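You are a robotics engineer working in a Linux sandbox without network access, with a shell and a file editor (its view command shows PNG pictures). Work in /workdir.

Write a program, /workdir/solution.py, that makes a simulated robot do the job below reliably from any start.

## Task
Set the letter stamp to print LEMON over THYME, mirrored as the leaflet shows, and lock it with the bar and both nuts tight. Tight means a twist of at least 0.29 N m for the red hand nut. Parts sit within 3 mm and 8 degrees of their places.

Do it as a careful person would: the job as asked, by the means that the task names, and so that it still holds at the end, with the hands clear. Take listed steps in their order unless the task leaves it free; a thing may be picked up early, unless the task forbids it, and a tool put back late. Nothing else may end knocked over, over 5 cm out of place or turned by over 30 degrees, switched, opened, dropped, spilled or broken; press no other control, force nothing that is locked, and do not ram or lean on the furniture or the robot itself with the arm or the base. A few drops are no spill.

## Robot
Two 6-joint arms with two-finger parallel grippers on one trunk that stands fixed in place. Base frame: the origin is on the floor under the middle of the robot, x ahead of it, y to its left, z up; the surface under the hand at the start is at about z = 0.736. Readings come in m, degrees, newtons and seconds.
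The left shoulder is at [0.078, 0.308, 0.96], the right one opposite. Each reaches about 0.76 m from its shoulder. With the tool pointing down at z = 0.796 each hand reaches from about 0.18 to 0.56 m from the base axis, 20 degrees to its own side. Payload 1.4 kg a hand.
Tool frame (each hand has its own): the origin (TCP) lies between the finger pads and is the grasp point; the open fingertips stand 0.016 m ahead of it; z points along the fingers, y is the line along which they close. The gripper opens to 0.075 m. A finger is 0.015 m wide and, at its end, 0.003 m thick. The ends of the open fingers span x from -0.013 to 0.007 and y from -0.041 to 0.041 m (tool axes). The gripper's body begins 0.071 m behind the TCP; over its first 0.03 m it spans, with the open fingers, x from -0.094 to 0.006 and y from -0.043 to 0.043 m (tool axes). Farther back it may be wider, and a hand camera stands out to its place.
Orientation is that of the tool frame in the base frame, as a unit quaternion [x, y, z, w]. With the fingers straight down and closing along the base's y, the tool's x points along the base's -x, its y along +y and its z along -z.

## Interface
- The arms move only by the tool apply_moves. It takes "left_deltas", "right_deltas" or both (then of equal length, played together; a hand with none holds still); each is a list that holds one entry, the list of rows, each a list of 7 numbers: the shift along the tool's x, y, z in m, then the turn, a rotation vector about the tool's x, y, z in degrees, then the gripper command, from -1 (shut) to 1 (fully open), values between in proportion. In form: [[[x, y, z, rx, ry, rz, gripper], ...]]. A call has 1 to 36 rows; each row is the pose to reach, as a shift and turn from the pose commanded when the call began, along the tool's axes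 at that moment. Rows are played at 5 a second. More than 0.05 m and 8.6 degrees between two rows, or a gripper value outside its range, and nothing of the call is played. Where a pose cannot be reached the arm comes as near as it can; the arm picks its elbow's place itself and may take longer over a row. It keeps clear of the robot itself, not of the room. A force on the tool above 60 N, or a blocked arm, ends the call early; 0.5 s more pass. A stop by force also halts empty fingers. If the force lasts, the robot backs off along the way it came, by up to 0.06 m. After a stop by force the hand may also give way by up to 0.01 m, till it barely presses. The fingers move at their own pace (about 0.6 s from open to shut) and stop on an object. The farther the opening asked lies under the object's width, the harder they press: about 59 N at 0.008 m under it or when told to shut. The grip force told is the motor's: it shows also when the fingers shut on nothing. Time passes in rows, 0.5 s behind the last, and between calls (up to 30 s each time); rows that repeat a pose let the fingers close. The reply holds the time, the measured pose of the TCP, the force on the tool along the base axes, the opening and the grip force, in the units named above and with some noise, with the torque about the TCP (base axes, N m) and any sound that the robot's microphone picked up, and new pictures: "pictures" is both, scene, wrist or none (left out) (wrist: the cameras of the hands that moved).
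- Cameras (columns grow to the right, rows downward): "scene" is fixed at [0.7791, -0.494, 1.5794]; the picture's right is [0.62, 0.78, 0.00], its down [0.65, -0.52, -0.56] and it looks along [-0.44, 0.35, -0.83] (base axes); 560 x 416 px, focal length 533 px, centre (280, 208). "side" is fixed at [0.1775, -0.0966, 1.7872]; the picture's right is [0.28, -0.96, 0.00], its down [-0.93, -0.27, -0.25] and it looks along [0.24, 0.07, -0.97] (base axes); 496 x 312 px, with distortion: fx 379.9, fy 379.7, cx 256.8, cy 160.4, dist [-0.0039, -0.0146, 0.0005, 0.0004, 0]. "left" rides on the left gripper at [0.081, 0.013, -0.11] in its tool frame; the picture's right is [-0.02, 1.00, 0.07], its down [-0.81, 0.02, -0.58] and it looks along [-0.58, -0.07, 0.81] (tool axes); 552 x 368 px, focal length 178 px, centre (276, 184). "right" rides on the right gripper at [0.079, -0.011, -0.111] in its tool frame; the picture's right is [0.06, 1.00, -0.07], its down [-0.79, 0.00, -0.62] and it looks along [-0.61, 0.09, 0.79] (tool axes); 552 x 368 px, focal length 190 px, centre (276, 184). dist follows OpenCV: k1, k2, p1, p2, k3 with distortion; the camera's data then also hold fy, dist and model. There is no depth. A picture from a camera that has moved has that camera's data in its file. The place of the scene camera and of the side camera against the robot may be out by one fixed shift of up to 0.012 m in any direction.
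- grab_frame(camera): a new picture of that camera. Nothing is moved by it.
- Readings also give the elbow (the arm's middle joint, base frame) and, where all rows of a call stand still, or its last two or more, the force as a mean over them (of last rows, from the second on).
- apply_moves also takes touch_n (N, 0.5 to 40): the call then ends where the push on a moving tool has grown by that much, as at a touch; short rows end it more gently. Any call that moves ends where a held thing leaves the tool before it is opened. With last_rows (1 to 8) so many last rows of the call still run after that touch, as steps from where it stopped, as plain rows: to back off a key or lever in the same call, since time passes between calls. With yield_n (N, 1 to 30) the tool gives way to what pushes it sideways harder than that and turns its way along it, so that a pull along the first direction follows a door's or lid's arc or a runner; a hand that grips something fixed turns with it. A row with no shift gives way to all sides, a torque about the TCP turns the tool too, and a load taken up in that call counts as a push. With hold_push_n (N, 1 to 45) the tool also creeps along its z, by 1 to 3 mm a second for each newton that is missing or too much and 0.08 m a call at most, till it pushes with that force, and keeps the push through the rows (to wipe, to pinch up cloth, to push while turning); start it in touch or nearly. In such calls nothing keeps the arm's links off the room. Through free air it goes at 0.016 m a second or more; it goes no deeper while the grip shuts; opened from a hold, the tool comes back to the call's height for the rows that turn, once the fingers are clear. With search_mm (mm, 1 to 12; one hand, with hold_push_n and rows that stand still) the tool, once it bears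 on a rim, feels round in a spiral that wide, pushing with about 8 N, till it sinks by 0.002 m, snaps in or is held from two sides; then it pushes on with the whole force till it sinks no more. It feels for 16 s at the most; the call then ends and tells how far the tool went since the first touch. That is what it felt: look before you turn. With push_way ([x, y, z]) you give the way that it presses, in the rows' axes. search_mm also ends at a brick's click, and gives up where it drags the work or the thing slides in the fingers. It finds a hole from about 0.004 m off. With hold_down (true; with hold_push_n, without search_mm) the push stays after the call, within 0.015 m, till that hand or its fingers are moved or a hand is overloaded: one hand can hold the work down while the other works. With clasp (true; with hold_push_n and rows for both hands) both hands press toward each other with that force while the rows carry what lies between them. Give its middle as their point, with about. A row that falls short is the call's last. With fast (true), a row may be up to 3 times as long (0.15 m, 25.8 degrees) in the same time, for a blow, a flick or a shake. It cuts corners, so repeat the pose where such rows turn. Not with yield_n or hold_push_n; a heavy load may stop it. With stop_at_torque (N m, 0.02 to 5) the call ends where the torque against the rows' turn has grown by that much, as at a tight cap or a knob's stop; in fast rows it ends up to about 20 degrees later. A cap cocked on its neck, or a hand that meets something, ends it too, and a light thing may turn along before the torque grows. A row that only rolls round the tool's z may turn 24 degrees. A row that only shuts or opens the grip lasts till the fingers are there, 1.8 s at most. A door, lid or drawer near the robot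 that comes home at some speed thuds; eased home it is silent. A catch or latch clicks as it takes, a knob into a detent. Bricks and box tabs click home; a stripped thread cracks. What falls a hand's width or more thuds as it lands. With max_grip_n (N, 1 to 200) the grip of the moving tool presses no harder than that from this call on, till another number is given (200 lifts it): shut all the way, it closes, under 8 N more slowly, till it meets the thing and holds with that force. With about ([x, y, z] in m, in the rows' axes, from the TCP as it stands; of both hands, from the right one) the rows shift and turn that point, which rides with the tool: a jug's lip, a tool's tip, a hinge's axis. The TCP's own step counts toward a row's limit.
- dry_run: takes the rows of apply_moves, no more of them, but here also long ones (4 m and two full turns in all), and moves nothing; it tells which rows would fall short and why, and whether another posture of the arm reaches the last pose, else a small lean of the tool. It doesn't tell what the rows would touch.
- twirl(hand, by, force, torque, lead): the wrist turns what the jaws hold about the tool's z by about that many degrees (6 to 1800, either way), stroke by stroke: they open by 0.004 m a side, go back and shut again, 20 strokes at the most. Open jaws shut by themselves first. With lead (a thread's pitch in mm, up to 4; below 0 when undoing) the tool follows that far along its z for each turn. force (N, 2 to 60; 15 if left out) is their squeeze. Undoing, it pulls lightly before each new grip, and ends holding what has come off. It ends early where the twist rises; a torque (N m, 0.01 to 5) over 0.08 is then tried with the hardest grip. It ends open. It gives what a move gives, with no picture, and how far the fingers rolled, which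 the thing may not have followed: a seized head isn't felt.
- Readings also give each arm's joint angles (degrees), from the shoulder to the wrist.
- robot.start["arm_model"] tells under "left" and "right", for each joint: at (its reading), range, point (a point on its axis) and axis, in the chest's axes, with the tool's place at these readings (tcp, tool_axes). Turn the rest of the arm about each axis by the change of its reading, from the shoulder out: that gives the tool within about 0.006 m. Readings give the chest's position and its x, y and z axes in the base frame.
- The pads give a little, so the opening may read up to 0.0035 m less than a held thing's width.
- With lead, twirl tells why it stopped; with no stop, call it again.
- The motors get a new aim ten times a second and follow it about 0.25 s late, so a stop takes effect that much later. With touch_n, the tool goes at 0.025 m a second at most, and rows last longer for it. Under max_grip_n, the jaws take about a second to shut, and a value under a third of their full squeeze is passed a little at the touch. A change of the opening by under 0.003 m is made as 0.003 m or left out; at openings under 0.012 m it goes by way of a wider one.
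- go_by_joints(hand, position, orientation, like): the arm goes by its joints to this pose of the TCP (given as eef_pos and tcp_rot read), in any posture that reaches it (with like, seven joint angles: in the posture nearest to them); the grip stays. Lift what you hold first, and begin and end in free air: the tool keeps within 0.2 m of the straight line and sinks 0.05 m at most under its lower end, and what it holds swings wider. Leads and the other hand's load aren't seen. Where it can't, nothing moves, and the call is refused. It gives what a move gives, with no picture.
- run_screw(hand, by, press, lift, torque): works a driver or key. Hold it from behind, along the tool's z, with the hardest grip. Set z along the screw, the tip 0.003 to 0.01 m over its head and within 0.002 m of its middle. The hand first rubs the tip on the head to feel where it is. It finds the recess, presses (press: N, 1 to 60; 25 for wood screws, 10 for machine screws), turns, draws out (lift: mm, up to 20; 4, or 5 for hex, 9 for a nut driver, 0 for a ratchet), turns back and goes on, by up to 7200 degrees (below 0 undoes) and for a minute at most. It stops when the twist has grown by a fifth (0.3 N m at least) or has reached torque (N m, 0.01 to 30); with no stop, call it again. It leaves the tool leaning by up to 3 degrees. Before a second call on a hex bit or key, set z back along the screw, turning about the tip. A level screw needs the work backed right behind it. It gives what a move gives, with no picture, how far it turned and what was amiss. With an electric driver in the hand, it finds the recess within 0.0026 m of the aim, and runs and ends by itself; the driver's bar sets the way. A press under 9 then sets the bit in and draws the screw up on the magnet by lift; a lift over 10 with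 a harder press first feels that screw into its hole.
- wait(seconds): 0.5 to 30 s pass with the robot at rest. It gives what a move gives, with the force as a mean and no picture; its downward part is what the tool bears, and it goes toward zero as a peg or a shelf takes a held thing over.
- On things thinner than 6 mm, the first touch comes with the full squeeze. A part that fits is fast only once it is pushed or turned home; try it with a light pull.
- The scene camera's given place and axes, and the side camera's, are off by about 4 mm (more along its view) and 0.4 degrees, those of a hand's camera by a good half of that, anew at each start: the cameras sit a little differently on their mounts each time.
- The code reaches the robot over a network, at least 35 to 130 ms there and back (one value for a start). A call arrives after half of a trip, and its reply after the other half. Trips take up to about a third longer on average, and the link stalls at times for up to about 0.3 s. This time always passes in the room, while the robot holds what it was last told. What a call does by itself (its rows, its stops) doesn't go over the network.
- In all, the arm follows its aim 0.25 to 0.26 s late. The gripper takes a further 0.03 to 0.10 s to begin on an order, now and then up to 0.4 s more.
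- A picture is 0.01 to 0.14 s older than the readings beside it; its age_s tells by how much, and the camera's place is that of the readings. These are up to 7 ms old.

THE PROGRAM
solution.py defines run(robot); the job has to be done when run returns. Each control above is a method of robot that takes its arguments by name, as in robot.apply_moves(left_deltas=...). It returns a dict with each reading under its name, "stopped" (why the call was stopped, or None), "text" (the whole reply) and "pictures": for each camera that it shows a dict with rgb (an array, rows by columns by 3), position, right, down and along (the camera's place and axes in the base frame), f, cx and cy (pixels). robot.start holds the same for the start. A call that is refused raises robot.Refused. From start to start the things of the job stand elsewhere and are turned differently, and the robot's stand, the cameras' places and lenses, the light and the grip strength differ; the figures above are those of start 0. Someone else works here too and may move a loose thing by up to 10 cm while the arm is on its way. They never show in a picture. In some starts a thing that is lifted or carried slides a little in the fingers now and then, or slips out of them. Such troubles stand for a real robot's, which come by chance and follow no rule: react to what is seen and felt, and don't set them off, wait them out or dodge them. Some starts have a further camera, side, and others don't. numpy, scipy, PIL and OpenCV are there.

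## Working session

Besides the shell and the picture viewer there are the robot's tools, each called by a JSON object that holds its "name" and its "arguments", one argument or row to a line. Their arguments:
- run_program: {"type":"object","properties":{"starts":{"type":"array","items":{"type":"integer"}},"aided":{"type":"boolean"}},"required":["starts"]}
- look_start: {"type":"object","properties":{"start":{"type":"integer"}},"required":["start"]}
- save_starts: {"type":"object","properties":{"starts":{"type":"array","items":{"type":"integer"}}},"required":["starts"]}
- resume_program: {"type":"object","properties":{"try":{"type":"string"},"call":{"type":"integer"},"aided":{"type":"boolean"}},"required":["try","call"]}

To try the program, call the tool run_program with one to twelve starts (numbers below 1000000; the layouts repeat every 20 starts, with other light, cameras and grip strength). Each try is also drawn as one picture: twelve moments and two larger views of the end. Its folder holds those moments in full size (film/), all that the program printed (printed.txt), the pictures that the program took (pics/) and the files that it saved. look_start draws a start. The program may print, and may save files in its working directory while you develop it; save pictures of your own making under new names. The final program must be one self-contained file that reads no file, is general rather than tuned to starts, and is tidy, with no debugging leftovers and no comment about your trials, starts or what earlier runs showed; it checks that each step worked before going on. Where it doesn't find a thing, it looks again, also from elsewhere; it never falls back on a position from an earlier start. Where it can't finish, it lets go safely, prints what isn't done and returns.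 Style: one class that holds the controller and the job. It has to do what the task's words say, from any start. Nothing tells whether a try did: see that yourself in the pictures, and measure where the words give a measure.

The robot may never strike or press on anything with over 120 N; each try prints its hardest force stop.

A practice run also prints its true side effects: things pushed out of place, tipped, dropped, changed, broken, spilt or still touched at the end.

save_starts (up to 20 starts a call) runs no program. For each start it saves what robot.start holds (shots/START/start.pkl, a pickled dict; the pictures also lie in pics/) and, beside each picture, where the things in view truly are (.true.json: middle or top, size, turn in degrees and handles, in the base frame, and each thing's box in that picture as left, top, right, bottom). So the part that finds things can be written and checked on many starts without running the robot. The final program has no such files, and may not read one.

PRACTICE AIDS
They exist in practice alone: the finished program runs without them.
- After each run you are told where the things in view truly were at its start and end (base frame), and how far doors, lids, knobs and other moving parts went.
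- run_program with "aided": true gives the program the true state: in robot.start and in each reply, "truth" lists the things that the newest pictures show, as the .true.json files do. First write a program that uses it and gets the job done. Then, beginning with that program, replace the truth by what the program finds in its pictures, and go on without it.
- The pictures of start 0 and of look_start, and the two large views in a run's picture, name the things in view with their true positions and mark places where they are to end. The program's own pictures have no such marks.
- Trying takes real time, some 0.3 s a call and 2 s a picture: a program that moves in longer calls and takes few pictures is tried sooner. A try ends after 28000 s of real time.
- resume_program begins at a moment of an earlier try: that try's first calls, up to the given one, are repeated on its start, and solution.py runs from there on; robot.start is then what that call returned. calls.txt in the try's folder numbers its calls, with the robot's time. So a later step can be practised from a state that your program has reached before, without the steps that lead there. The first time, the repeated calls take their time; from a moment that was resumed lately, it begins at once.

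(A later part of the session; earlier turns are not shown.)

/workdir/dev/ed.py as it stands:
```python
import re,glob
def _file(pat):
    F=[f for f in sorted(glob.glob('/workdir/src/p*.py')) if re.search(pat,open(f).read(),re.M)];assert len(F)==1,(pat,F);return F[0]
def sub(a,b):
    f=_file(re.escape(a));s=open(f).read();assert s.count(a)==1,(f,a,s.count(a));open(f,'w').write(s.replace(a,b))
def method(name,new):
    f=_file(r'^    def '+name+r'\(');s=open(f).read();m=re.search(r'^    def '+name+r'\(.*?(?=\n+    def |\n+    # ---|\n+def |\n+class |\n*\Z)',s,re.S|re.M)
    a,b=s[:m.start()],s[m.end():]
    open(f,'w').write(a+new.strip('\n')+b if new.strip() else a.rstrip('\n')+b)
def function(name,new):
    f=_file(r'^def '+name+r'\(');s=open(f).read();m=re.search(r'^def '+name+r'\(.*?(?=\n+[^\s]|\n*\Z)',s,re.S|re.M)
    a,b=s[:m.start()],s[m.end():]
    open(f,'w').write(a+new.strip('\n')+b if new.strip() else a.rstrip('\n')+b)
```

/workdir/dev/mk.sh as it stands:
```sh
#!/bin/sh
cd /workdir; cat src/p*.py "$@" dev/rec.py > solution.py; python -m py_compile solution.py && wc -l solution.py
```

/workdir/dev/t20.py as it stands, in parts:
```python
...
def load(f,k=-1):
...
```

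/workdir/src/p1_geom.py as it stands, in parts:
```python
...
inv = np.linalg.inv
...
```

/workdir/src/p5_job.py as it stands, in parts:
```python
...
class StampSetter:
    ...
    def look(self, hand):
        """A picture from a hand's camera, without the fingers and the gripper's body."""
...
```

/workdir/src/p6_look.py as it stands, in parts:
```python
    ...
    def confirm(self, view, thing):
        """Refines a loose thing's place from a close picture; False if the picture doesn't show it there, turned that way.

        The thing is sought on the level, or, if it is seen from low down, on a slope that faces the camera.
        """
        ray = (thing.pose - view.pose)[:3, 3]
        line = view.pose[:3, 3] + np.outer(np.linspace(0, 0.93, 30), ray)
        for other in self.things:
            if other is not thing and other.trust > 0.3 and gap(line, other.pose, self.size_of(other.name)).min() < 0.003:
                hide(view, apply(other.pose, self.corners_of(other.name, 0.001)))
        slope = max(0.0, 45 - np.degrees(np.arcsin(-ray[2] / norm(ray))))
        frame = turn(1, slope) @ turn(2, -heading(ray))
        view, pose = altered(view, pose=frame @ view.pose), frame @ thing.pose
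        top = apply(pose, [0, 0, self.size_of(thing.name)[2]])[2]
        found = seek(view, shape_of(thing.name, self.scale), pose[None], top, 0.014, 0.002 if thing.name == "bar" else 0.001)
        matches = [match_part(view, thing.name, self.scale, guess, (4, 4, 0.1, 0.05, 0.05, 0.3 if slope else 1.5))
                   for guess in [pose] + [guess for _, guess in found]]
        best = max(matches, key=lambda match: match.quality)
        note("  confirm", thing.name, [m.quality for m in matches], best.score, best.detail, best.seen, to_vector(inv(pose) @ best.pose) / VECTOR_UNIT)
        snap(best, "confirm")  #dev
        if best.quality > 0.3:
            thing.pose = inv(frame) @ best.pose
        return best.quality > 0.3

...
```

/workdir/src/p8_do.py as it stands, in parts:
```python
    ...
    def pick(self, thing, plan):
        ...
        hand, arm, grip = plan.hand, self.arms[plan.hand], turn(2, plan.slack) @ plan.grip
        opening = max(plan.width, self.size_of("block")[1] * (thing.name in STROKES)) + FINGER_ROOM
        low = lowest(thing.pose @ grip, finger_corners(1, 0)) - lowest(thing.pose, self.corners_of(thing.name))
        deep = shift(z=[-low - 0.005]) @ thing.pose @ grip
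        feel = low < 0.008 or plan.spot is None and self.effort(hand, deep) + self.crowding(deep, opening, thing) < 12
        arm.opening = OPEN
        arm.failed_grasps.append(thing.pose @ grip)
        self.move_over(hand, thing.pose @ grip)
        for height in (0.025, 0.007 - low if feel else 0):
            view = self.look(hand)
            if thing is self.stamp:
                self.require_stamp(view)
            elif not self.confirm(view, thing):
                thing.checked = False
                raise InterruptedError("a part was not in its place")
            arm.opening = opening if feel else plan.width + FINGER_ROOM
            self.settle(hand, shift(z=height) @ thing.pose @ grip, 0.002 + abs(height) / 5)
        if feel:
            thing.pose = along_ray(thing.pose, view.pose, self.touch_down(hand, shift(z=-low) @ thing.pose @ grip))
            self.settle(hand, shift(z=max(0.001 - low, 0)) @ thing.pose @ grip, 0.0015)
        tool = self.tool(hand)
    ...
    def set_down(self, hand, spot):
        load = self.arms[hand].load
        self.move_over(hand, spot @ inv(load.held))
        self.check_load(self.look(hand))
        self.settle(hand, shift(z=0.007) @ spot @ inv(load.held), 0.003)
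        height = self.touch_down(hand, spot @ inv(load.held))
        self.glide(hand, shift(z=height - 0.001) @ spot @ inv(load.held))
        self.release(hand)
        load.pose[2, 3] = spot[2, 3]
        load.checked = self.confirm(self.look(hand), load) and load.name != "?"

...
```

```bash
cd /workdir && sed -n 228,245p src/p6_look.py && cat src/p3_vision.py
```

```text
                hide(view, apply(other.pose, self.corners_of(other.name, 0.001)))
        slope = max(0.0, 45 - np.degrees(np.arcsin(-ray[2] / norm(ray))))
        frame = turn(1, slope) @ turn(2, -heading(ray))
        view, pose = altered(view, pose=frame @ view.pose), frame @ thing.pose
        top = apply(pose, [0, 0, self.size_of(thing.name)[2]])[2]
        found = seek(view, shape_of(thing.name, self.scale), pose[None], top, 0.014, 0.002 if thing.name == "bar" else 0.001)
        matches = [match_part(view, thing.name, self.scale, guess, (4, 4, 0.1, 0.05, 0.05, 0.3 if slope else 1.5))
                   for guess in [pose] + [guess for _, guess in found]]
        best = max(matches, key=lambda match: match.quality)
        note("  confirm", thing.name, [m.quality for m in matches], best.score, best.detail, best.seen, to_vector(inv(pose) @ best.pose) / VECTOR_UNIT)
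        snap(best, "confirm")  #dev
        if best.quality > 0.3:
            thing.pose = inv(frame) @ best.pose
        return best.quality > 0.3

    def sight_near(self, view, thing):
        """The best sighting at a thing's place, or else one nearby that no other thing accounts for."""
        centre, kind = self.middle_of(thing), kind_of(thing.name)

# ---------------------------------------------------------------- pictures

LINEAR_LIGHT = ((np.arange(256) / 255) ** 2.2).astype(np.float32)


def blur(image, sigma):
    return cv2.GaussianBlur(image, (0, 0), sigma).reshape(image.shape)


def disc(radius):
    return cv2.getStructuringElement(cv2.MORPH_ELLIPSE, (2 * radius + 1,) * 2)


def masked_blur(image, mask, sigma, elsewhere=None):
    """Local mean of a colour image over the pixels of the mask alone."""
    weight = mask.astype(np.float32)[..., None]
    return (blur(image * weight, sigma) + 0.01 * (image if elsewhere is None else elsewhere)) / (blur(weight, sigma) + 0.01)


def fill_in(image, mask, sigma):
    """The colours under the mask, carried out over the whole image."""
    overall = image[mask].mean(0) if mask.any() else image.mean((0, 1))
    return masked_blur(image, mask, sigma, masked_blur(image, mask, 3 * sigma, overall))


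def correlation(a, b):
    if len(a) < 8:
        return 0.0
    a, b = a - a.mean(), b - b.mean()
    return float(a @ b / (norm(a) * norm(b) + 1e-9))


def camera_pose(picture):
    u, _, v = np.linalg.svd(np.array([picture["right"], picture["down"], picture["along"]]).T)
    pose = shift(*picture["position"])
    pose[:3, :3] = u @ v
    return pose


def make_view(picture, pose):
    """A picture in linear light, with its lens, its pose and the mask of what is not hidden."""
    lens = np.array([[picture["f"], 0, picture["cx"] - 0.5], [0, picture["f"], picture["cy"] - 0.5], [0, 0, 1]])
    light = blur(LINEAR_LIGHT[np.asarray(picture["rgb"])], 0.7)
    return SimpleNamespace(light=light, lens=lens, pose=pose, clear=np.ones(light.shape[:2], np.uint8))


def altered(record, **changes):
    return SimpleNamespace(**{**vars(record), **changes})


def shrink(view, factor):
    if factor == 1:
        return view
    light = blur(view.light, 0.75 * factor)[::factor, ::factor]
    clear = cv2.erode(view.clear, disc(factor))[::factor, ::factor]
    return SimpleNamespace(light=light, clear=clear, pose=view.pose, lens=view.lens / [[factor], [factor], [1]])


def project(lens, points):
    """Pixels of points that are given in the camera's frame."""
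    return (points / np.maximum(points[..., 2:], 0.005))[..., :2] * lens[0, 0] + lens[:2, 2]


def hide(view, corners):
    """Takes a convex body out of a view's mask."""
    hull = cv2.convexHull(np.round(project(view.lens, apply(inv(view.pose), corners))).astype(np.int32))
    cv2.fillConvexPoly(view.clear, hull, 0)
    cv2.polylines(view.clear, [hull], True, 0, 3)


def render(shape, pose, lens, size, fine):
    """Number of the face (from 1) at each pixel, on a grid `fine` times finer; pose is in the camera's frame."""
    eye = inv(pose)[:3, 3]
    corners = np.round(((project(lens, apply(pose, shape.points)) + 0.5) * fine - 0.5) * 16).astype(np.int32)
    image = np.zeros((size[1] * fine, size[0] * fine), np.uint16)
    order = np.argsort(-abs(shape.levels - eye[2]), kind="stable")
    for k in order[(shape.normals @ eye > shape.offsets)[order]]:
        cv2.fillPoly(image, [corners[shape.first[k]:shape.first[k + 1]]], int(k) + 1, shift=4)
    return image


def compare(view, shape, pose, softness):
    """Renders a shape at a pose and compares it with the picture; None where too little of it is in view.

    The background is carried in from around the shape, and each shade gets the colour that suits the picture
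    best. `slopes` tells how the rendering changes as the shape moves, bright areas bleed and edges soften.
    """
    pose = inv(view.pose) @ pose
    points = apply(pose, shape.points)
    corners = project(view.lens, points)
    low = np.maximum(corners.min(0).astype(int) - 8, 0)
    high = np.minimum(corners.max(0).astype(int) + 9, view.clear.shape[::-1])
    if (high - low).min() < 14 or points[:, 2].min() < 0.02:
        return None
    size, window = tuple((high - low).tolist()), np.s_[low[1]:high[1], low[0]:high[0]]
    light, clear, lens = view.light[window], view.clear[window] > 0, view.lens.copy()
    lens[:2, 2] -= low
    fine = 7 if size[0] * size[1] < 10000 else 5
    faces = render(shape, pose, lens, size, fine)
    shades = np.append(0, shape.shade + 1).astype(np.uint8).take(faces)
    cover = np.dstack([cv2.resize(cv2.inRange(shades, k, k), size, interpolation=cv2.INTER_AREA)
                       for k in range(len(shape.colours) + 1)])
    near = cv2.dilate((cover[..., 0] < 200).astype(np.uint8), disc(2)) > 0
    used = near & clear
    if used.sum() < 40:
        return None

    cover = blur(cover.astype(np.float32) / 255, softness**0.5)
    behind = fill_in(light, clear & ~near, 1.5)
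    gain = 1 / (np.maximum(masked_blur(light, clear, 3.0).mean(2, keepdims=True), 0.3 * light[used].mean()) + 0.003)
    known, largest = cover[..., :1] * behind, 1 + cover[..., 1:].sum((0, 1)).argmax()
    pure = cv2.erode(((cover[..., largest] > 0.9) & clear).astype(np.uint8), disc(1)) > 0
    if pure.sum() > 150:
        known = known + cover[..., [largest]] * (fill_in(light, pure, 3.0) - light[pure].mean(0))
    share, rest = (cover[..., 1:] * gain)[used], ((light - known) * gain)[used]
    ridge = 0.01 * gain.mean()**2
    colours = np.linalg.solve(share.T @ share + ridge * np.eye(share.shape[1]), share.T @ rest + ridge * light[used].mean(0))
    dark = shape.colours.max(1) < 0.3
    body = np.average(colours[~dark], 0, share.sum(0)[~dark] + 1e-6).clip(0.001)
    colours[dark] = np.minimum(colours[dark], 0.35 * body.max())
    model = known + cover[..., 1:] @ np.maximum(colours, 0).astype(np.float32)
    error, contrast = (((image - masked_blur(image, used, 2.0)) * gain)[used] for image in (light - model, light - behind))

    face = faces[fine // 2::fine, fine // 2::fine].astype(int) - 1
    rays = np.dstack([*np.meshgrid(*map(np.arange, size)), np.ones(face.shape)]) @ inv(lens).T
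    facing = np.minimum((rays * (shape.normals @ pose[:3, :3].T)[face]).sum(2), -1e-6)
    depth = np.where(face >= 0, (shape.offsets - shape.normals @ inv(pose)[:3, 3])[face] / facing, np.inf)
    depth = cv2.erode(depth.clip(points[:, 2].min(), points[:, 2].max()), disc(2))[used][:, None, None]
    rays = rays[used][:, None]
    across, down = ((cv2.Scharr(model, -1, *way, scale=1 / 32) * gain)[used] for way in ((1, 0), (0, 1)))
    push = np.dstack([-across, -down, across * rays[..., 0] + down * rays[..., 1]]) * lens[0, 0] / depth
    twist = np.cross(rays * depth - pose[:3, 3], push)
    slopes = np.dstack([push @ view.pose[:3, :3].T * MM, np.radians(twist @ view.pose[:3, :3].T),
                        np.hypot(across, down), (cv2.Laplacian(model, -1) * gain)[used]])
    marks = used & (cover[..., 1:][..., dark].sum(2) > 0.05) & (cover[..., 0] < 0.15)
    detail = correlation(light[marks].sum(1), model[marks].sum(1))
    compare.debug = (light, model, used)  #dev
    return SimpleNamespace(error=error, contrast=contrast, slopes=slopes.reshape(-1, 8), seen=used.sum() / near.sum(),
                           detail=detail, tint=np.log(body[::2] / body[1]))


def fit(view, shape, guess, spread, stages=(1,), steps=7):
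    """Moves a shape until its rendering matches the picture, which is first shrunk by each factor of `stages`.

    `spread` is how far the guess may be off, in mm and degrees along the axes of the view's frame. The result
    holds the pose, the share of the local contrast that it explains, and how firmly the picture fixes the pose.
    """
    result = SimpleNamespace(pose=guess, score=0.0, firmness=np.zeros((6, 6)), seen=0.0, detail=0.0, tint=np.zeros(2))
    prior, moved = np.diag(np.append(1 / np.square(spread), [0, 0])), np.zeros(8)
    for factor in stages:
        small, softness = shrink(view, factor), 0.9
        for _ in range(steps * factor):
            match = compare(small, shape, result.pose, softness)
            if match is None:
                result.score = 0.0
                break
            misfit = (match.error**2).mean(1)
            weight = np.repeat(1 / (1 + misfit / (8 * misfit.mean() + 1e-9)), 3) / (30 * misfit.mean() + 1e-4)
            normal = match.slopes.T @ (match.slopes * weight[:, None]) + np.diag([0] * 6 + [10, 10])
            step = np.linalg.solve(normal + prior, match.slopes.T @ (match.error.ravel() * weight) - prior @ moved)
            moved += step
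            softness = np.clip(softness + 2 * step[7], 0.45, 1.6)
            result.pose = (shift(*guess[:3, 3]) @ from_vector(moved[:6] * [MM, MM, MM, 1, 1, 1])
                           @ shift(*-guess[:3, 3]) @ guess)
            unexplained = match.error.ravel() - match.slopes[:, 6:] @ step[6:].clip(-0.25, 0.25)
            result.score = max(0.0, 1 - (unexplained**2).sum() / ((match.contrast**2).sum() + 1e-9))
            result.firmness = normal[:6, :6] - normal[:6, 6:] @ inv(normal[6:, 6:]) @ normal[6:, :6]
            result.seen, result.detail, result.tint = match.seen, match.detail, match.tint
            result.debug = compare.debug  #dev
            if step[:6] @ result.firmness @ step[:6] < 0.1 / factor:
                break
    return result


def sample(view, places):
    """A picture's colours and mask at a table of points."""
    pixels = project(view.lens, apply(inv(view.pose), places)).astype(np.float32)
    light = cv2.remap(view.light, pixels, None, cv2.INTER_LINEAR, borderMode=cv2.BORDER_REPLICATE)
    return light + 0.002, cv2.remap(view.clear, pixels, None, cv2.INTER_NEAREST) > 0


def plan_view(view, centre, reach, cell):
    """The picture laid on the level plane through `centre`: colours, mask and the place of each cell."""
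    steps = np.arange(-round(reach / cell), round(reach / cell) + 1) * cell
    places = np.dstack(np.meshgrid(steps, -steps) + (np.zeros((len(steps),) * 2),)) + centre
    return *sample(view, places), places


def plan_sketch(shape, pose, centre, eye, count, cell):
    """What plan_view would show of a shape on the bare table, seen from `eye`."""
    offset = (eye - centre) / cell
    lens = np.array([[offset[2], 0, count + offset[0]], [0, offset[2], count - offset[1]], [0, 0, 1]])
    size = (2 * count + 1,) * 2
    faces = render(shape, inv(shift(*eye) @ turn(0, 180)) @ pose, lens, size, 4)
    colours = np.vstack([(0.9, 0.9, 0.9), shape.colours[shape.shade]]).astype(np.float32)
    return blur(cv2.resize(colours.take(faces, 0), size, interpolation=cv2.INTER_AREA), 0.9)


def peaks(scores, least, radius, count):
    rows, columns = np.nonzero((scores > least) & (scores == cv2.dilate(scores, disc(radius))))
    return sorted(zip(rows, columns), key=lambda at: -scores[at])[:count]


def seek(view, shape, poses, height, reach, cell, count=1):
    """Rough poses: each of `poses` is slid over the level plane at `height`, by up to `reach`."""
    def features(light, clear):
        tone = np.log(light) @ np.float32([[0, 1, 0], [0.6, -1, -1], [0, 0, 1]])
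        return (tone - masked_blur(tone, clear, 4.0)) * clear[..., None]

    centre = np.array([*poses[0][:2, 3], height])
    half = int(norm(shape.points[:, :2], axis=1).max() / cell) + 7
    light, clear, places = plan_view(view, centre, reach + half * cell, cell)
    image, scores = features(light, clear), []
    for pose in poses:
        sketch = plan_sketch(shape, pose, centre, view.pose[:3, 3], half, cell)
        pattern = features(sketch, np.ones(sketch.shape[:2], bool))
        covered = cv2.dilate((abs(sketch - 0.9).max(2) > 0.05).astype(np.float32), disc(4))
        energy = cv2.matchTemplate((image**2).sum(2) + 0.02, covered, cv2.TM_CCORR)
        scores.append(cv2.matchTemplate(image, pattern, cv2.TM_CCORR) / np.sqrt(energy) / norm(pattern))
    best, scores = np.argmax(scores, 0), np.max(scores, 0)
    return [(scores[at], shift(*places[half:, half:][at] - centre) @ poses[best[at]]) for at in peaks(scores, 0.25, 5, count)]


@lru_cache(maxsize=None)
def letter_patterns():
    """Every letter at every turn, as seen from straight above."""
    keys = list(product(STROKES, range(0, 360, 12)))
    top = np.array([0, 0, SIZE["block"][2] * MM])
    patterns = np.sqrt([plan_sketch(shape_of(letter, 1.0), turn(2, yaw), top, top * 100, 8, MM).mean(2)[disc(8) > 0]
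                        for letter, yaw in keys])
    patterns -= patterns.mean(1, keepdims=True)
    return keys, patterns / norm(patterns, axis=1, keepdims=True)


def seek_letters(view, centre, reach, scale):
    """For each spot round `centre` (on the table) that looks like an upright block, its likeliest letters and poses."""
    rise = np.array([0, 0, (STEM + 1) * scale * MM])
    light, clear, places = plan_view(view, centre + rise, reach + 0.01, scale * MM)
    grey = np.sqrt(light.mean(2))
    strokes = blur(1 - grey / cv2.morphologyEx(grey, cv2.MORPH_CLOSE, disc(5)), 3.0)
    sight = places - view.pose[:3, 3]
    steep = norm(sight[..., :2], axis=2) < -1.6 * sight[..., 2]
    inside = cv2.erode(clear.astype(np.uint8), disc(8), borderValue=0) > 0
    rows, columns = np.nonzero((strokes > 0.035) & steep & inside)
    windows = np.lib.stride_tricks.sliding_window_view(grey, (17, 17))[rows - 8, columns - 8][:, disc(8) > 0]
    windows = windows - windows.mean(1, keepdims=True)
    keys, patterns = letter_patterns()
    match = (windows / (norm(windows, axis=1, keepdims=True) + 1e-6)) @ patterns.T
    scores, index = np.zeros(grey.shape, np.float32), np.zeros(grey.shape, int)
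    scores[rows, columns], index[rows, columns] = match.max(1), np.arange(len(rows))
    spots = []
    for row, column in peaks(scores, 0.6, 8, 25):
        around = np.s_[row - 3:row + 4, column - 3:column + 4]
        local = match[index[around].ravel()] * (scores[around].reshape(-1, 1) > 0)
        by_turn = local.max(0).reshape(len(STROKES), -1)
        by_turn = (by_turn * (by_turn >= ndimage.maximum_filter1d(by_turn, 5, mode="wrap"))).ravel()
        spots.append([(keys[k][0], shift(*places[around].reshape(-1, 3)[local[:, k].argmax()] - rise) @ turn(2, keys[k][1]))
                      for k in np.argsort(-by_turn)[:4] if by_turn[k] > by_turn.max() - 0.15])
    return spots


def lying_poses(centre, scale):
    """A block that has fallen on either of its sides at `centre`, at every turn."""
    length, width, height = np.multiply(SIZE["block"], scale * MM)
    sides = [shift(-height / 2, 0, length / 2) @ turn(1, 90), shift(0, height / 2, 0.55 * width) @ turn(0, 100)]
    return [shift(*centre) @ turn(2, np.arange(0, 360, 15)) @ side for side in sides]


def sight(view, kind, centre, reach, scale, doubt=0.1):
    """All upright blocks, lying blocks ("?"), nuts or bars that a picture shows within `reach` of a point under them.

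    `doubt` is how many degrees the camera's tilt may be off.
    """
    def guesses(poses, height, cell):
        found = seek(view, shape_of(kind, scale), poses, centre[2] + height * scale * MM, reach, cell, 4)
        return [[(kind, pose)] for likeness, pose in found if likeness > 0.5]

    if kind == "block":
        spots = seek_letters(view, centre, reach, scale)
    elif kind == "?":
        spots = [spot for poses in lying_poses(centre, scale) for spot in guesses(poses, SIZE["block"][0], 0.0015)]
    else:
        step, cell = (15, 0.0015) if kind == "nut" else (5, 0.003)
        spots = guesses(shift(*centre) @ turn(2, np.arange(0, SYMMETRY[kind], step)), SIZE[kind][2], cell)
    sightings, spread = [], (6, 6, 2 * doubt, doubt, doubt, 10)
    for spot in spots:
        matches = []
        for name, pose in spot:
            matches.append(match_part(view, name, scale, pose, spread))
            if matches[0].quality < 0.35:
                break
        sightings.append(max(matches, key=lambda match: match.quality))
    return [sighting for sighting in sightings if sighting.quality > 0.5]


def align_ends(view, pose, scale):
    """Slides the pose of the bar along its length until the ends that are in view lie where its colour ends."""
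    length, _, height = np.multiply(SIZE["bar"], scale * MM)
    steps, eye, slides = np.arange(-40, 41) * 0.5 * MM, (inv(pose) @ view.pose)[0, 3], []
    for end in (-1, 1):
        points = np.stack(grid(end * (length / 2 + steps), [-4 * MM, 4 * MM], [height * (end * eye < length / 2)]), 1)
        light, clear = sample(view, apply(pose, points).reshape(-1, 2, 3))
        profile = light.mean(1)
        yellow = np.log(profile[:, 0] / profile[:, 2])
        rough = np.cumsum((yellow - np.median(yellow[-20:])).clip(0, 0.7) - 0.35).argmax()
        near = abs(steps - steps[rough]) < 4 * MM
        if clear.any(1)[near].all() and 4 < rough < len(steps) - 5:
            slides.append(end * np.average(steps, weights=near * norm(np.gradient(profile, axis=0), axis=1)**2 + 1e-15))
    return pose @ shift(np.mean(slides or 0))


def match_part(view, name, scale, guess, spread, stages=(1,), fitted=()):
    """A sighting: the fit of a named part, with its pose in the camera's frame and its quality from 0 to 1.

    The bar gleams unevenly, so it is fitted by its hue alone.
    """
    shape = shape_of(name, scale, fitted)
    if name == "bar":
        hues = altered(view, light=0.5 * (view.light + 1e-4) / (view.light.max(2, keepdims=True) + 1e-4))
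        pose = align_ends(view, fit(hues, shape, guess, spread, (4, 2, 1), 3).pose, scale)
        match = fit(hues, shape, pose, [0.01] * 6, (2,))
    else:
        match = fit(view, shape, guess, spread, stages)
    least, most = TINT[kind_of(name)]
    quality = match.score * (match.detail if name in STROKES else 0.9) * ((match.tint > least) & (match.tint < most)).all()
    return altered(match, name=name, view=view, scale=scale, local=inv(view.pose) @ match.pose, quality=quality)


def mosaic(views, centre, cell, measure):
    """Median over the views of a measure that is taken on the logarithm of their plan views, and the cells' places."""
    plans = []
    for view in views:
        light, clear, places = plan_view(view, centre, 0.5, cell)
        ahead, values = apply(inv(view.pose), places), np.atleast_3d(measure(np.log(light)))
        clear = (cv2.erode(clear.astype(np.uint8), disc(2)) > 0) & (norm(ahead, axis=2) < 0.48) & (ahead[..., 2] > 0.05)
        plans.append(np.ma.masked_array(values, np.broadcast_to(~clear[..., None], values.shape)))
    return np.ma.median(np.ma.stack(plans), 0).filled(0).squeeze(), places


def standing_out(tone):
    """How much each cell differs from its surroundings; straight edges don't count."""
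    levels = (255 + 40 * tone).clip(0, 255).astype(np.uint8)
    return blur(cv2.absdiff(levels, cv2.medianBlur(levels, 15)).max(2) / 40, 1.0).clip(0, 1)
```

```bash
cd /workdir && cat > /tmp/e.py <<'EOF'
exec(open('/workdir/dev/ed.py').read())
sub('''        """Refines a loose thing's place from a close picture; False if the picture doesn't show it there, turned that way.
''','''        """Refines a loose thing's place from a close picture; gives how clearly the picture shows it there, turned that way.
''')
sub('''            thing.pose = inv(frame) @ best.pose
        return best.quality > 0.3
''','''            thing.pose = inv(frame) @ best.pose
        return best.quality
''')
sub('''        for height in (0.025, 0.007 - low if feel else 0):''','''        for height, least in ((0.025, 0.3), (0.007 - low if feel else 0, 0.12)):''')
sub('''            elif not self.confirm(view, thing):''','''            elif self.confirm(view, thing) < least:''')
sub('''self.confirm(self.look(hand), load) and load.name''','''self.confirm(self.look(hand), load) > 0.3 and load.name''')
EOF
python /tmp/e.py && sh dev/mk.sh
```

```text
1910 solution.py
```

{"name": "run_program", "arguments": {
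  "starts": [0,1,2,3,4,5,6,7],
  "aided": true
}}

```text
start 0: the program ran to its end; ended at 738 s after 452 calls; force stops 0; side effects: ls type9 is still touched; picture: runs/032_start0/film.png
truly, at the start (base frame, m): letter stamp block middle [0.448, -0.168, 0.759], turned 13.0 degrees; letter l block middle [0.328, -0.05, 0.752], turned 63.0 degrees; letter e block middle [0.446, 0.005, 0.752], turned -38.0 degrees; letter m block middle [0.471, -0.073, 0.752], turned 161.0 degrees; letter o block middle [0.52, -0.031, 0.752], turned 110.0 degrees; letter n block middle [0.423, 0.264, 0.756], turned 131.0 degrees; letter t block middle [0.41, -0.036, 0.752], turned -160.0 degrees; letter h block middle [0.328, 0.016, 0.752], turned -36.0 degrees; letter y block middle [0.556, 0.106, 0.752], turned -44.0 degrees; letter m block middle [0.509, -0.432, 0.752], turned -114.0 degrees; letter e block middle [0.339, -0.328, 0.752], turned 88.0 degrees; brass lock bar middle [0.266, -0.101, 0.74], turned -86.0 degrees; red hand nut middle [0.418, 0.339, 0.742], turned 141.0 degrees; red hand nut middle [0.277, -0.267, 0.742], turned 25.0 degrees; short type mat middle [0.446, -0.315, 0.738], turned -90.0 degrees; letter r block middle [0.48, 0.185, 0.756], turned -88.0 degrees
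truly, at the end (base frame, m): letter stamp block middle [0.363, -0.133, 0.759], turned -68.0 degrees; letter l block middle [0.389, -0.155, 0.774], turned -68.0 degrees; letter e block middle [0.383, -0.141, 0.774], turned -68.0 degrees; letter m block middle [0.378, -0.127, 0.774], turned -68.0 degrees; letter o block middle [0.372, -0.113, 0.774], turned -68.0 degrees; letter n block middle [0.366, -0.099, 0.774], turned 112.0 degrees; letter t block middle [0.359, -0.167, 0.774], turned -69.0 degrees; letter h block middle [0.353, -0.153, 0.774], turned -68.0 degrees; letter y block middle [0.348, -0.139, 0.774], turned -69.0 degrees; letter m block middle [0.342, -0.124, 0.774], turned -69.0 degrees; letter e block middle [0.329, -0.327, 0.752], turned 87.0 degrees; brass lock bar middle [0.266, -0.101, 0.74], turned -86.0 degrees; red hand nut middle [0.418, 0.339, 0.742], turned 141.0 degrees; red hand nut middle [0.277, -0.267, 0.742], turned 25.0 degrees; short type mat middle [0.446, -0.315, 0.738], turned -90.0 degrees; letter a block middle [0.41, 0.135, 0.756], turned -95.0 degrees
Not done, as there were too many setbacks: E, bar, nut, nut

start 1: the program ran to its end; ended at 1749 s after 1157 calls; force stops 0; side effects: none; picture: runs/032_start1/film.png
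truly, at the start (base frame, m): letter stamp block middle [0.513, -0.127, 0.756], turned -83.0 degrees; letter l block middle [0.358, 0.071, 0.748], turned -57.0 degrees; letter e block middle [0.573, -0.059, 0.748], turned 173.0 degrees; letter m block middle [0.655, -0.066, 0.748], turned -19.0 degrees; letter o block middle [0.446, 0.213, 0.752], turned 115.0 degrees; letter n block middle [0.646, -0.179, 0.748], turned -73.0 degrees; letter t block middle [0.655, 0.145, 0.748], turned 25.0 degrees; letter h block middle [0.606, -0.218, 0.748], turned 144.0 degrees; letter y block middle [0.436, -0.382, 0.748], turned 170.0 degrees; letter m block middle [0.374, 0.145, 0.748], turned -4.0 degrees; letter e block middle [0.571, -0.48, 0.748], turned 22.0 degrees; brass lock bar middle [0.391, -0.112, 0.736], turned -71.0 degrees; red hand nut middle [0.389, 0.011, 0.739], turned -8.0 degrees; red hand nut middle [0.382, -0.229, 0.739], turned 73.0 degrees; letter a block middle [0.495, 0.108, 0.752], turned -85.0 degrees; long type mat middle [0.524, 0.139, 0.734], turned -79.0 degrees
truly, at the end (base frame, m): letter stamp block middle [0.509, -0.134, 0.756], turned -73.0 degrees; letter l block middle [0.483, -0.108, 0.772], turned 107.0 degrees; letter e block middle [0.488, -0.123, 0.772], turned 107.0 degrees; letter m block middle [0.493, -0.138, 0.772], turned 107.0 degrees; letter o block middle [0.497, -0.154, 0.772], turned 107.0 degrees; letter n block middle [0.502, -0.169, 0.772], turned 107.0 degrees; letter t block middle [0.515, -0.098, 0.772], turned 107.0 degrees; letter h block middle [0.52, -0.114, 0.772], turned -74.0 degrees; letter y block middle [0.524, -0.129, 0.772], turned 106.0 degrees; letter m block middle [0.529, -0.145, 0.772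], turned 107.0 degrees; letter e block middle [0.534, -0.159, 0.772], turned 107.0 degrees; brass lock bar middle [0.509, -0.134, 0.767], turned 106.0 degrees; red hand nut middle [0.488, -0.067, 0.778], turned 146.0 degrees; red hand nut middle [0.529, -0.201, 0.778], turned 147.0 degrees; letter a block middle [0.468, 0.18, 0.752], turned -95.0 degrees; long type mat middle [0.503, 0.205, 0.734], turned -90.0 degrees

start 2: the program ran to its end; ended at 1744 s after 1153 calls; force stops 0; side effects: none; picture: runs/032_start2/film.png
truly, at the start (base frame, m): letter stamp block middle [0.585, 0.149, 0.764], turned -6.0 degrees; letter l block middle [0.513, 0.426, 0.76], turned -175.0 degrees; letter e block middle [0.356, 0.027, 0.756], turned -157.0 degrees; letter m block middle [0.431, 0.156, 0.756], turned -175.0 degrees; letter o block middle [0.676, 0.04, 0.756], turned 33.0 degrees; letter n block middle [0.424, 0.32, 0.756], turned 90.0 degrees; letter t block middle [0.431, -0.17, 0.756], turned -169.0 degrees; letter h block middle [0.473, 0.504, 0.756], turned 138.0 degrees; letter y block middle [0.628, 0.431, 0.76], turned 80.0 degrees; letter m block middle [0.59, -0.004, 0.756], turned -26.0 degrees; letter e block middle [0.391, 0.123, 0.756], turned 8.0 degrees; brass lock bar middle [0.436, 0.014, 0.744], turned -92.0 degrees; red hand nut middle [0.446, 0.199, 0.746], turned 159.0 degrees; red hand nut middle [0.508, -0.299, 0.746], turned -107.0 degrees; letter a block middle [0.531, 0.314, 0.76], turned -97.0 degrees; short type mat middle [0.553, -0.137, 0.742], turned -92.0 degrees
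truly, at the end (base frame, m): letter stamp block middle [0.416, -0.001, 0.764], turned 61.0 degrees; letter l block middle [0.415, -0.038, 0.78], turned -119.0 degrees; letter e block middle [0.417, 0.036, 0.78], turned -119.0 degrees; letter m block middle [0.43, -0.009, 0.78], turned -119.0 degrees; letter o block middle [0.438, 0.005, 0.78], turned 61.0 degrees; letter n block middle [0.446, 0.02, 0.78], turned -118.0 degrees; letter t block middle [0.384, -0.022, 0.78], turned -119.0 degrees; letter h block middle [0.393, -0.007, 0.78], turned -119.0 degrees; letter y block middle [0.401, 0.007, 0.78], turned -118.0 degrees; letter m block middle [0.408, 0.021, 0.78], turned -118.0 degrees; letter e block middle [0.42, -0.022, 0.778], turned 57.0 degrees; brass lock bar middle [0.457, 0.552, 0.744], turned 0.0 degrees; red hand nut middle [0.446, 0.199, 0.746], turned 159.0 degrees; red hand nut middle [0.508, -0.299, 0.746], turned -107.0 degrees; letter a block middle [0.531, 0.314, 0.76], turned -97.0 degrees; long type mat middle [0.567, 0.338, 0.742], turned -92.0 degrees
Not done, as there were too many setbacks: bar, nut, nut

start 3: the program ran to its end; ended at 2294 s after 1454 calls; force stops 0; side effects: none; picture: runs/032_start3/film.png
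truly, at the start (base frame, m): letter stamp block middle [0.527, -0.191, 0.756], turned -171.0 degrees; letter l block middle [0.352, 0.088, 0.748], turned 137.0 degrees; letter e block middle [0.413, -0.288, 0.748], turned -35.0 degrees; letter m block middle [0.358, -0.432, 0.748], turned 26.0 degrees; letter o block middle [0.415, 0.087, 0.75], turned 91.0 degrees; letter n block middle [0.509, -0.02, 0.748], turned 70.0 degrees; letter t block middle [0.364, 0.178, 0.748], turned -14.0 degrees; letter h block middle [0.654, -0.128, 0.748], turned 113.0 degrees; letter y block middle [0.421, -0.078, 0.748], turned 179.0 degrees; letter m block middle [0.699, -0.344, 0.748], turned 153.0 degrees; letter e block middle [0.526, -0.062, 0.748], turned 39.0 degrees; brass lock bar middle [0.369, -0.078, 0.736], turned -85.0 degrees; red hand nut middle [0.696, 0.133, 0.738], turned 168.0 degrees; red hand nut middle [0.316, -0.054, 0.738], turned 106.0 degrees; letter a block middle [0.468, 0.101, 0.752], turned -91.0 degrees; short type mat middle [0.536, -0.345, 0.734], turned -86.0 degrees
truly, at the end (base frame, m): letter stamp block middle [0.39, -0.107, 0.756], turned -91.0 degrees; letter l block middle [0.374, -0.074, 0.772], turned 88.0 degrees; letter e block middle [0.373, -0.09, 0.772], turned 88.0 degrees; letter m block middle [0.407, -0.123, 0.772], turned 89.0 degrees; letter o block middle [0.373, -0.122, 0.772], turned 89.0 degrees; letter n block middle [0.372, -0.139, 0.772], turned 89.0 degrees; letter t block middle [0.408, -0.074, 0.772], turned 89.0 degrees; letter h block middle [0.408, -0.09, 0.772], turned 89.0 degrees; letter y block middle [0.407, -0.107, 0.772], turned 89.0 degrees; letter m block middle [0.373, -0.106, 0.772], turned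 88.0 degrees; letter e block middle [0.407, -0.14, 0.772], turned 89.0 degrees; brass lock bar middle [0.404, -0.406, 0.736], turned -91.0 degrees; red hand nut middle [0.696, 0.133, 0.738], turned 168.0 degrees; red hand nut middle [0.316, -0.054, 0.738], turned 106.0 degrees; short type mat middle [0.536, -0.345, 0.734], turned -86.0 degrees; letter a block middle [0.468, 0.101, 0.752], turned -91.0 degrees
Not done, as there were too many setbacks: bar, nut, nut

start 4: the program ran to its end; ended at 1703 s after 1123 calls; force stops 0; side effects: none; picture: runs/032_start4/film.png
truly, at the start (base frame, m): letter stamp block middle [0.502, -0.185, 0.758], turned -52.0 degrees; letter l block middle [0.584, 0.297, 0.749], turned 169.0 degrees; letter e block middle [0.508, -0.37, 0.753], turned -148.0 degrees; letter m block middle [0.311, -0.067, 0.749], turned -145.0 degrees; letter o block middle [0.649, -0.201, 0.749], turned -63.0 degrees; letter n block middle [0.309, -0.44, 0.749], turned 66.0 degrees; letter t block middle [0.382, 0.084, 0.749], turned -86.0 degrees; letter h block middle [0.351, -0.21, 0.749], turned -66.0 degrees; letter y block middle [0.608, -0.436, 0.749], turned -25.0 degrees; letter m block middle [0.634, -0.117, 0.749], turned 180.0 degrees; letter e block middle [0.701, 0.162, 0.749], turned -118.0 degrees; brass lock bar middle [0.384, -0.105, 0.736], turned -92.0 degrees; red hand nut middle [0.4, 0.161, 0.739], turned 102.0 degrees; red hand nut middle [0.352, -0.269, 0.739], turned 124.0 degrees; letter a block middle [0.495, 0.082, 0.753], turned -98.0 degrees; long type mat middle [0.531, 0.106, 0.734], turned -92.0 degrees
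truly, at the end (base frame, m): letter stamp block middle [0.44, -0.106, 0.758], turned -85.0 degrees; letter l block middle [0.418, -0.073, 0.774], turned 96.0 degrees; letter e block middle [0.46, -0.139, 0.774], turned 95.0 degrees; letter m block middle [0.46, -0.122, 0.774], turned 95.0 degrees; letter o block middle [0.423, -0.125, 0.774], turned -85.0 degrees; letter n block middle [0.425, -0.142, 0.774], turned 95.0 degrees; letter t block middle [0.454, -0.07, 0.774], turned 95.0 degrees; letter h block middle [0.456, -0.087, 0.777], turned 95.0 degrees; letter y block middle [0.541, -0.108, 0.739], turned 106.0 degrees; letter m block middle [0.423, -0.108, 0.778], turned 95.0 degrees; letter e block middle [0.42, -0.091, 0.774], turned 96.0 degrees; brass lock bar middle [0.439, -0.106, 0.77], turned -85.0 degrees; red hand nut middle [0.355, 0.008, 0.739], turned 13.0 degrees; red hand nut middle [0.352, -0.269, 0.739], turned 124.0 degrees; short type mat middle [0.491, -0.417, 0.734], turned -83.0 degrees; letter a block middle [0.495, 0.082, 0.753], turned -98.0 degrees
Not done, as the stamp is not in view: nut, nut

start 5: the program ran to its end; ended at 395 s after 244 calls; force stops 0; side effects: none; picture: runs/032_start5/film.png
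truly, at the start (base frame, m): letter stamp block middle [0.414, -0.191, 0.764], turned 89.0 degrees; letter l block middle [0.527, -0.134, 0.756], turned -162.0 degrees; letter e block middle [0.201, -0.368, 0.756], turned -143.0 degrees; letter m block middle [0.506, -0.101, 0.756], turned -60.0 degrees; letter o block middle [0.255, 0.115, 0.756], turned -141.0 degrees; letter n block middle [0.26, -0.388, 0.756], turned 112.0 degrees; letter t block middle [0.551, -0.231, 0.756], turned 54.0 degrees; letter h block middle [0.486, -0.522, 0.756], turned 80.0 degrees; letter y block middle [0.432, -0.073, 0.756], turned -111.0 degrees; letter m block middle [0.346, -0.098, 0.756], turned 30.0 degrees; letter e block middle [0.541, 0.044, 0.756], turned -102.0 degrees; brass lock bar middle [0.243, -0.255, 0.744], turned -94.0 degrees; red hand nut middle [0.535, 0.195, 0.746], turned -109.0 degrees; red hand nut middle [0.316, -0.208, 0.746], turned 46.0 degrees; letter a block middle [0.377, 0.044, 0.76], turned -95.0 degrees; long type mat middle [0.412, 0.069, 0.742], turned -90.0 degrees
truly, at the end (base frame, m): letter stamp block middle [0.418, -0.181, 0.764], turned 89.0 degrees; letter l block middle [0.434, -0.214, 0.78], turned -91.0 degrees; letter e block middle [0.201, -0.368, 0.756], turned -143.0 degrees; letter m block middle [0.435, -0.181, 0.78], turned -91.0 degrees; letter o block middle [0.255, 0.115, 0.756], turned -141.0 degrees; letter n block middle [0.26, -0.388, 0.756], turned 112.0 degrees; letter t block middle [0.551, -0.231, 0.756], turned 54.0 degrees; letter h block middle [0.486, -0.522, 0.756], turned 80.0 degrees; letter y block middle [0.432, -0.073, 0.756], turned -111.0 degrees; letter m block middle [0.346, -0.098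, 0.756], turned 30.0 degrees; letter e block middle [0.434, -0.198, 0.78], turned -91.0 degrees; brass lock bar middle [0.243, -0.255, 0.744], turned -94.0 degrees; red hand nut middle [0.535, 0.195, 0.746], turned -109.0 degrees; red hand nut middle [0.316, -0.208, 0.746], turned 46.0 degrees; short type mat middle [0.412, -0.406, 0.742], turned -90.0 degrees; letter r block middle [0.447, 0.094, 0.76], turned -88.0 degrees
Not done, as the ? is out of reach: O, N, T, H, Y, M, E, bar, nut, nut

start 6: the program ran to its end; ended at 1600 s after 916 calls; force stops 0; side effects: none; picture: runs/032_start6/film.png
truly, at the start (base frame, m): letter stamp block middle [0.546, -0.028, 0.764], turned -172.0 degrees; letter l block middle [0.702, -0.281, 0.756], turned 93.0 degrees; letter e block middle [0.461, 0.337, 0.756], turned 179.0 degrees; letter m block middle [0.489, -0.119, 0.756], turned 120.0 degrees; letter o block middle [0.625, 0.183, 0.756], turned 4.0 degrees; letter n block middle [0.507, -0.477, 0.756], turned -146.0 degrees; letter t block middle [0.672, 0.09, 0.756], turned -4.0 degrees; letter h block middle [0.353, 0.039, 0.756], turned 23.0 degrees; letter y block middle [0.432, -0.195, 0.756], turned -65.0 degrees; letter m block middle [0.353, 0.106, 0.756], turned -10.0 degrees; letter e block middle [0.691, 0.229, 0.756], turned 29.0 degrees; brass lock bar middle [0.404, -0.059, 0.743], turned -89.0 degrees; red hand nut middle [0.385, -0.216, 0.745], turned -38.0 degrees; red hand nut middle [0.381, -0.336, 0.745], turned 74.0 degrees; letter a block middle [0.489, 0.142, 0.76], turned -90.0 degrees; long type mat middle [0.522, 0.17, 0.741], turned -85.0 degrees
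truly, at the end (base frame, m): letter stamp block middle [0.404, -0.067, 0.764], turned 112.0 degrees; letter l block middle [0.433, -0.093, 0.781], turned -69.0 degrees; letter e block middle [0.461, 0.337, 0.756], turned 179.0 degrees; letter m block middle [0.421, -0.061, 0.781], turned -68.0 degrees; letter o block middle [0.414, -0.044, 0.781], turned -68.0 degrees; letter n block middle [0.408, -0.029, 0.781], turned 110.0 degrees; letter t block middle [0.4, -0.106, 0.781], turned -67.0 degrees; letter h block middle [0.394, -0.09, 0.781], turned 112.0 degrees; letter y block middle [0.388, -0.074, 0.781], turned -68.0 degrees; letter m block middle [0.381, -0.058, 0.781], turned -69.0 degrees; letter e block middle [0.427, -0.077, 0.781], turned -68.0 degrees; brass lock bar middle [0.437, -0.337, 0.743], turned -89.0 degrees; red hand nut middle [0.385, -0.216, 0.745], turned -38.0 degrees; red hand nut middle [0.381, -0.336, 0.745], turned 74.0 degrees; letter a block middle [0.489, 0.142, 0.76], turned -90.0 degrees; short type mat middle [0.568, -0.303, 0.741], turned -84.0 degrees
Not done, as no E was found: E, bar, nut, nut

start 7: the program ran to its end; ended at 1362 s after 838 calls; force stops 0; side effects: none; picture: runs/032_start7/film.png
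truly, at the start (base frame, m): letter stamp block middle [0.522, -0.1, 0.755], turned -95.0 degrees; letter l block middle [0.562, 0.038, 0.747], turned 25.0 degrees; letter e block middle [0.415, -0.222, 0.751], turned 135.0 degrees; letter m block middle [0.416, -0.091, 0.747], turned -145.0 degrees; letter o block middle [0.402, 0.144, 0.747], turned -105.0 degrees; letter n block middle [0.425, 0.072, 0.747], turned 95.0 degrees; letter t block middle [0.593, 0.004, 0.747], turned -5.0 degrees; letter h block middle [0.424, -0.054, 0.747], turned 62.0 degrees; letter y block middle [0.32, -0.196, 0.747], turned -11.0 degrees; letter m block middle [0.349, 0.14, 0.747], turned -87.0 degrees; letter e block middle [0.514, -0.327, 0.751], turned -125.0 degrees; brass lock bar middle [0.373, -0.005, 0.734], turned -88.0 degrees; red hand nut middle [0.365, 0.312, 0.737], turned -125.0 degrees; red hand nut middle [0.577, -0.212, 0.737], turned -30.0 degrees; letter a block middle [0.503, 0.161, 0.751], turned -98.0 degrees; short type mat middle [0.415, -0.293, 0.732], turned -58.0 degrees
truly, at the end (base frame, m): letter stamp block middle [0.521, -0.101, 0.755], turned -95.0 degrees; letter l block middle [0.507, -0.067, 0.771], turned 85.0 degrees; letter e block middle [0.415, -0.222, 0.751], turned 135.0 degrees; letter m block middle [0.416, -0.091, 0.747], turned -145.0 degrees; letter o block middle [0.502, -0.116, 0.771], turned -96.0 degrees; letter n block middle [0.501, -0.133, 0.771], turned 84.0 degrees; letter t block middle [0.401, 0.09, 0.737], turned -59.0 degrees; letter h block middle [0.424, -0.054, 0.747], turned 62.0 degrees; letter y block middle [0.32, -0.196, 0.747], turned -11.0 degrees; letter m block middle [0.504, -0.1, 0.771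], turned 85.0 degrees; letter e block middle [0.505, -0.083, 0.771], turned 85.0 degrees; brass lock bar middle [0.353, 0.055, 0.734], turned -86.0 degrees; red hand nut middle [0.365, 0.312, 0.737], turned -125.0 degrees; red hand nut middle [0.577, -0.212, 0.737], turned -30.0 degrees; short type mat middle [0.415, -0.293, 0.732], turned -58.0 degrees; letter a block middle [0.489, 0.17, 0.751], turned -102.0 degrees
Not done, as no T was found: T, H, Y, M, E, bar, nut, nut
```

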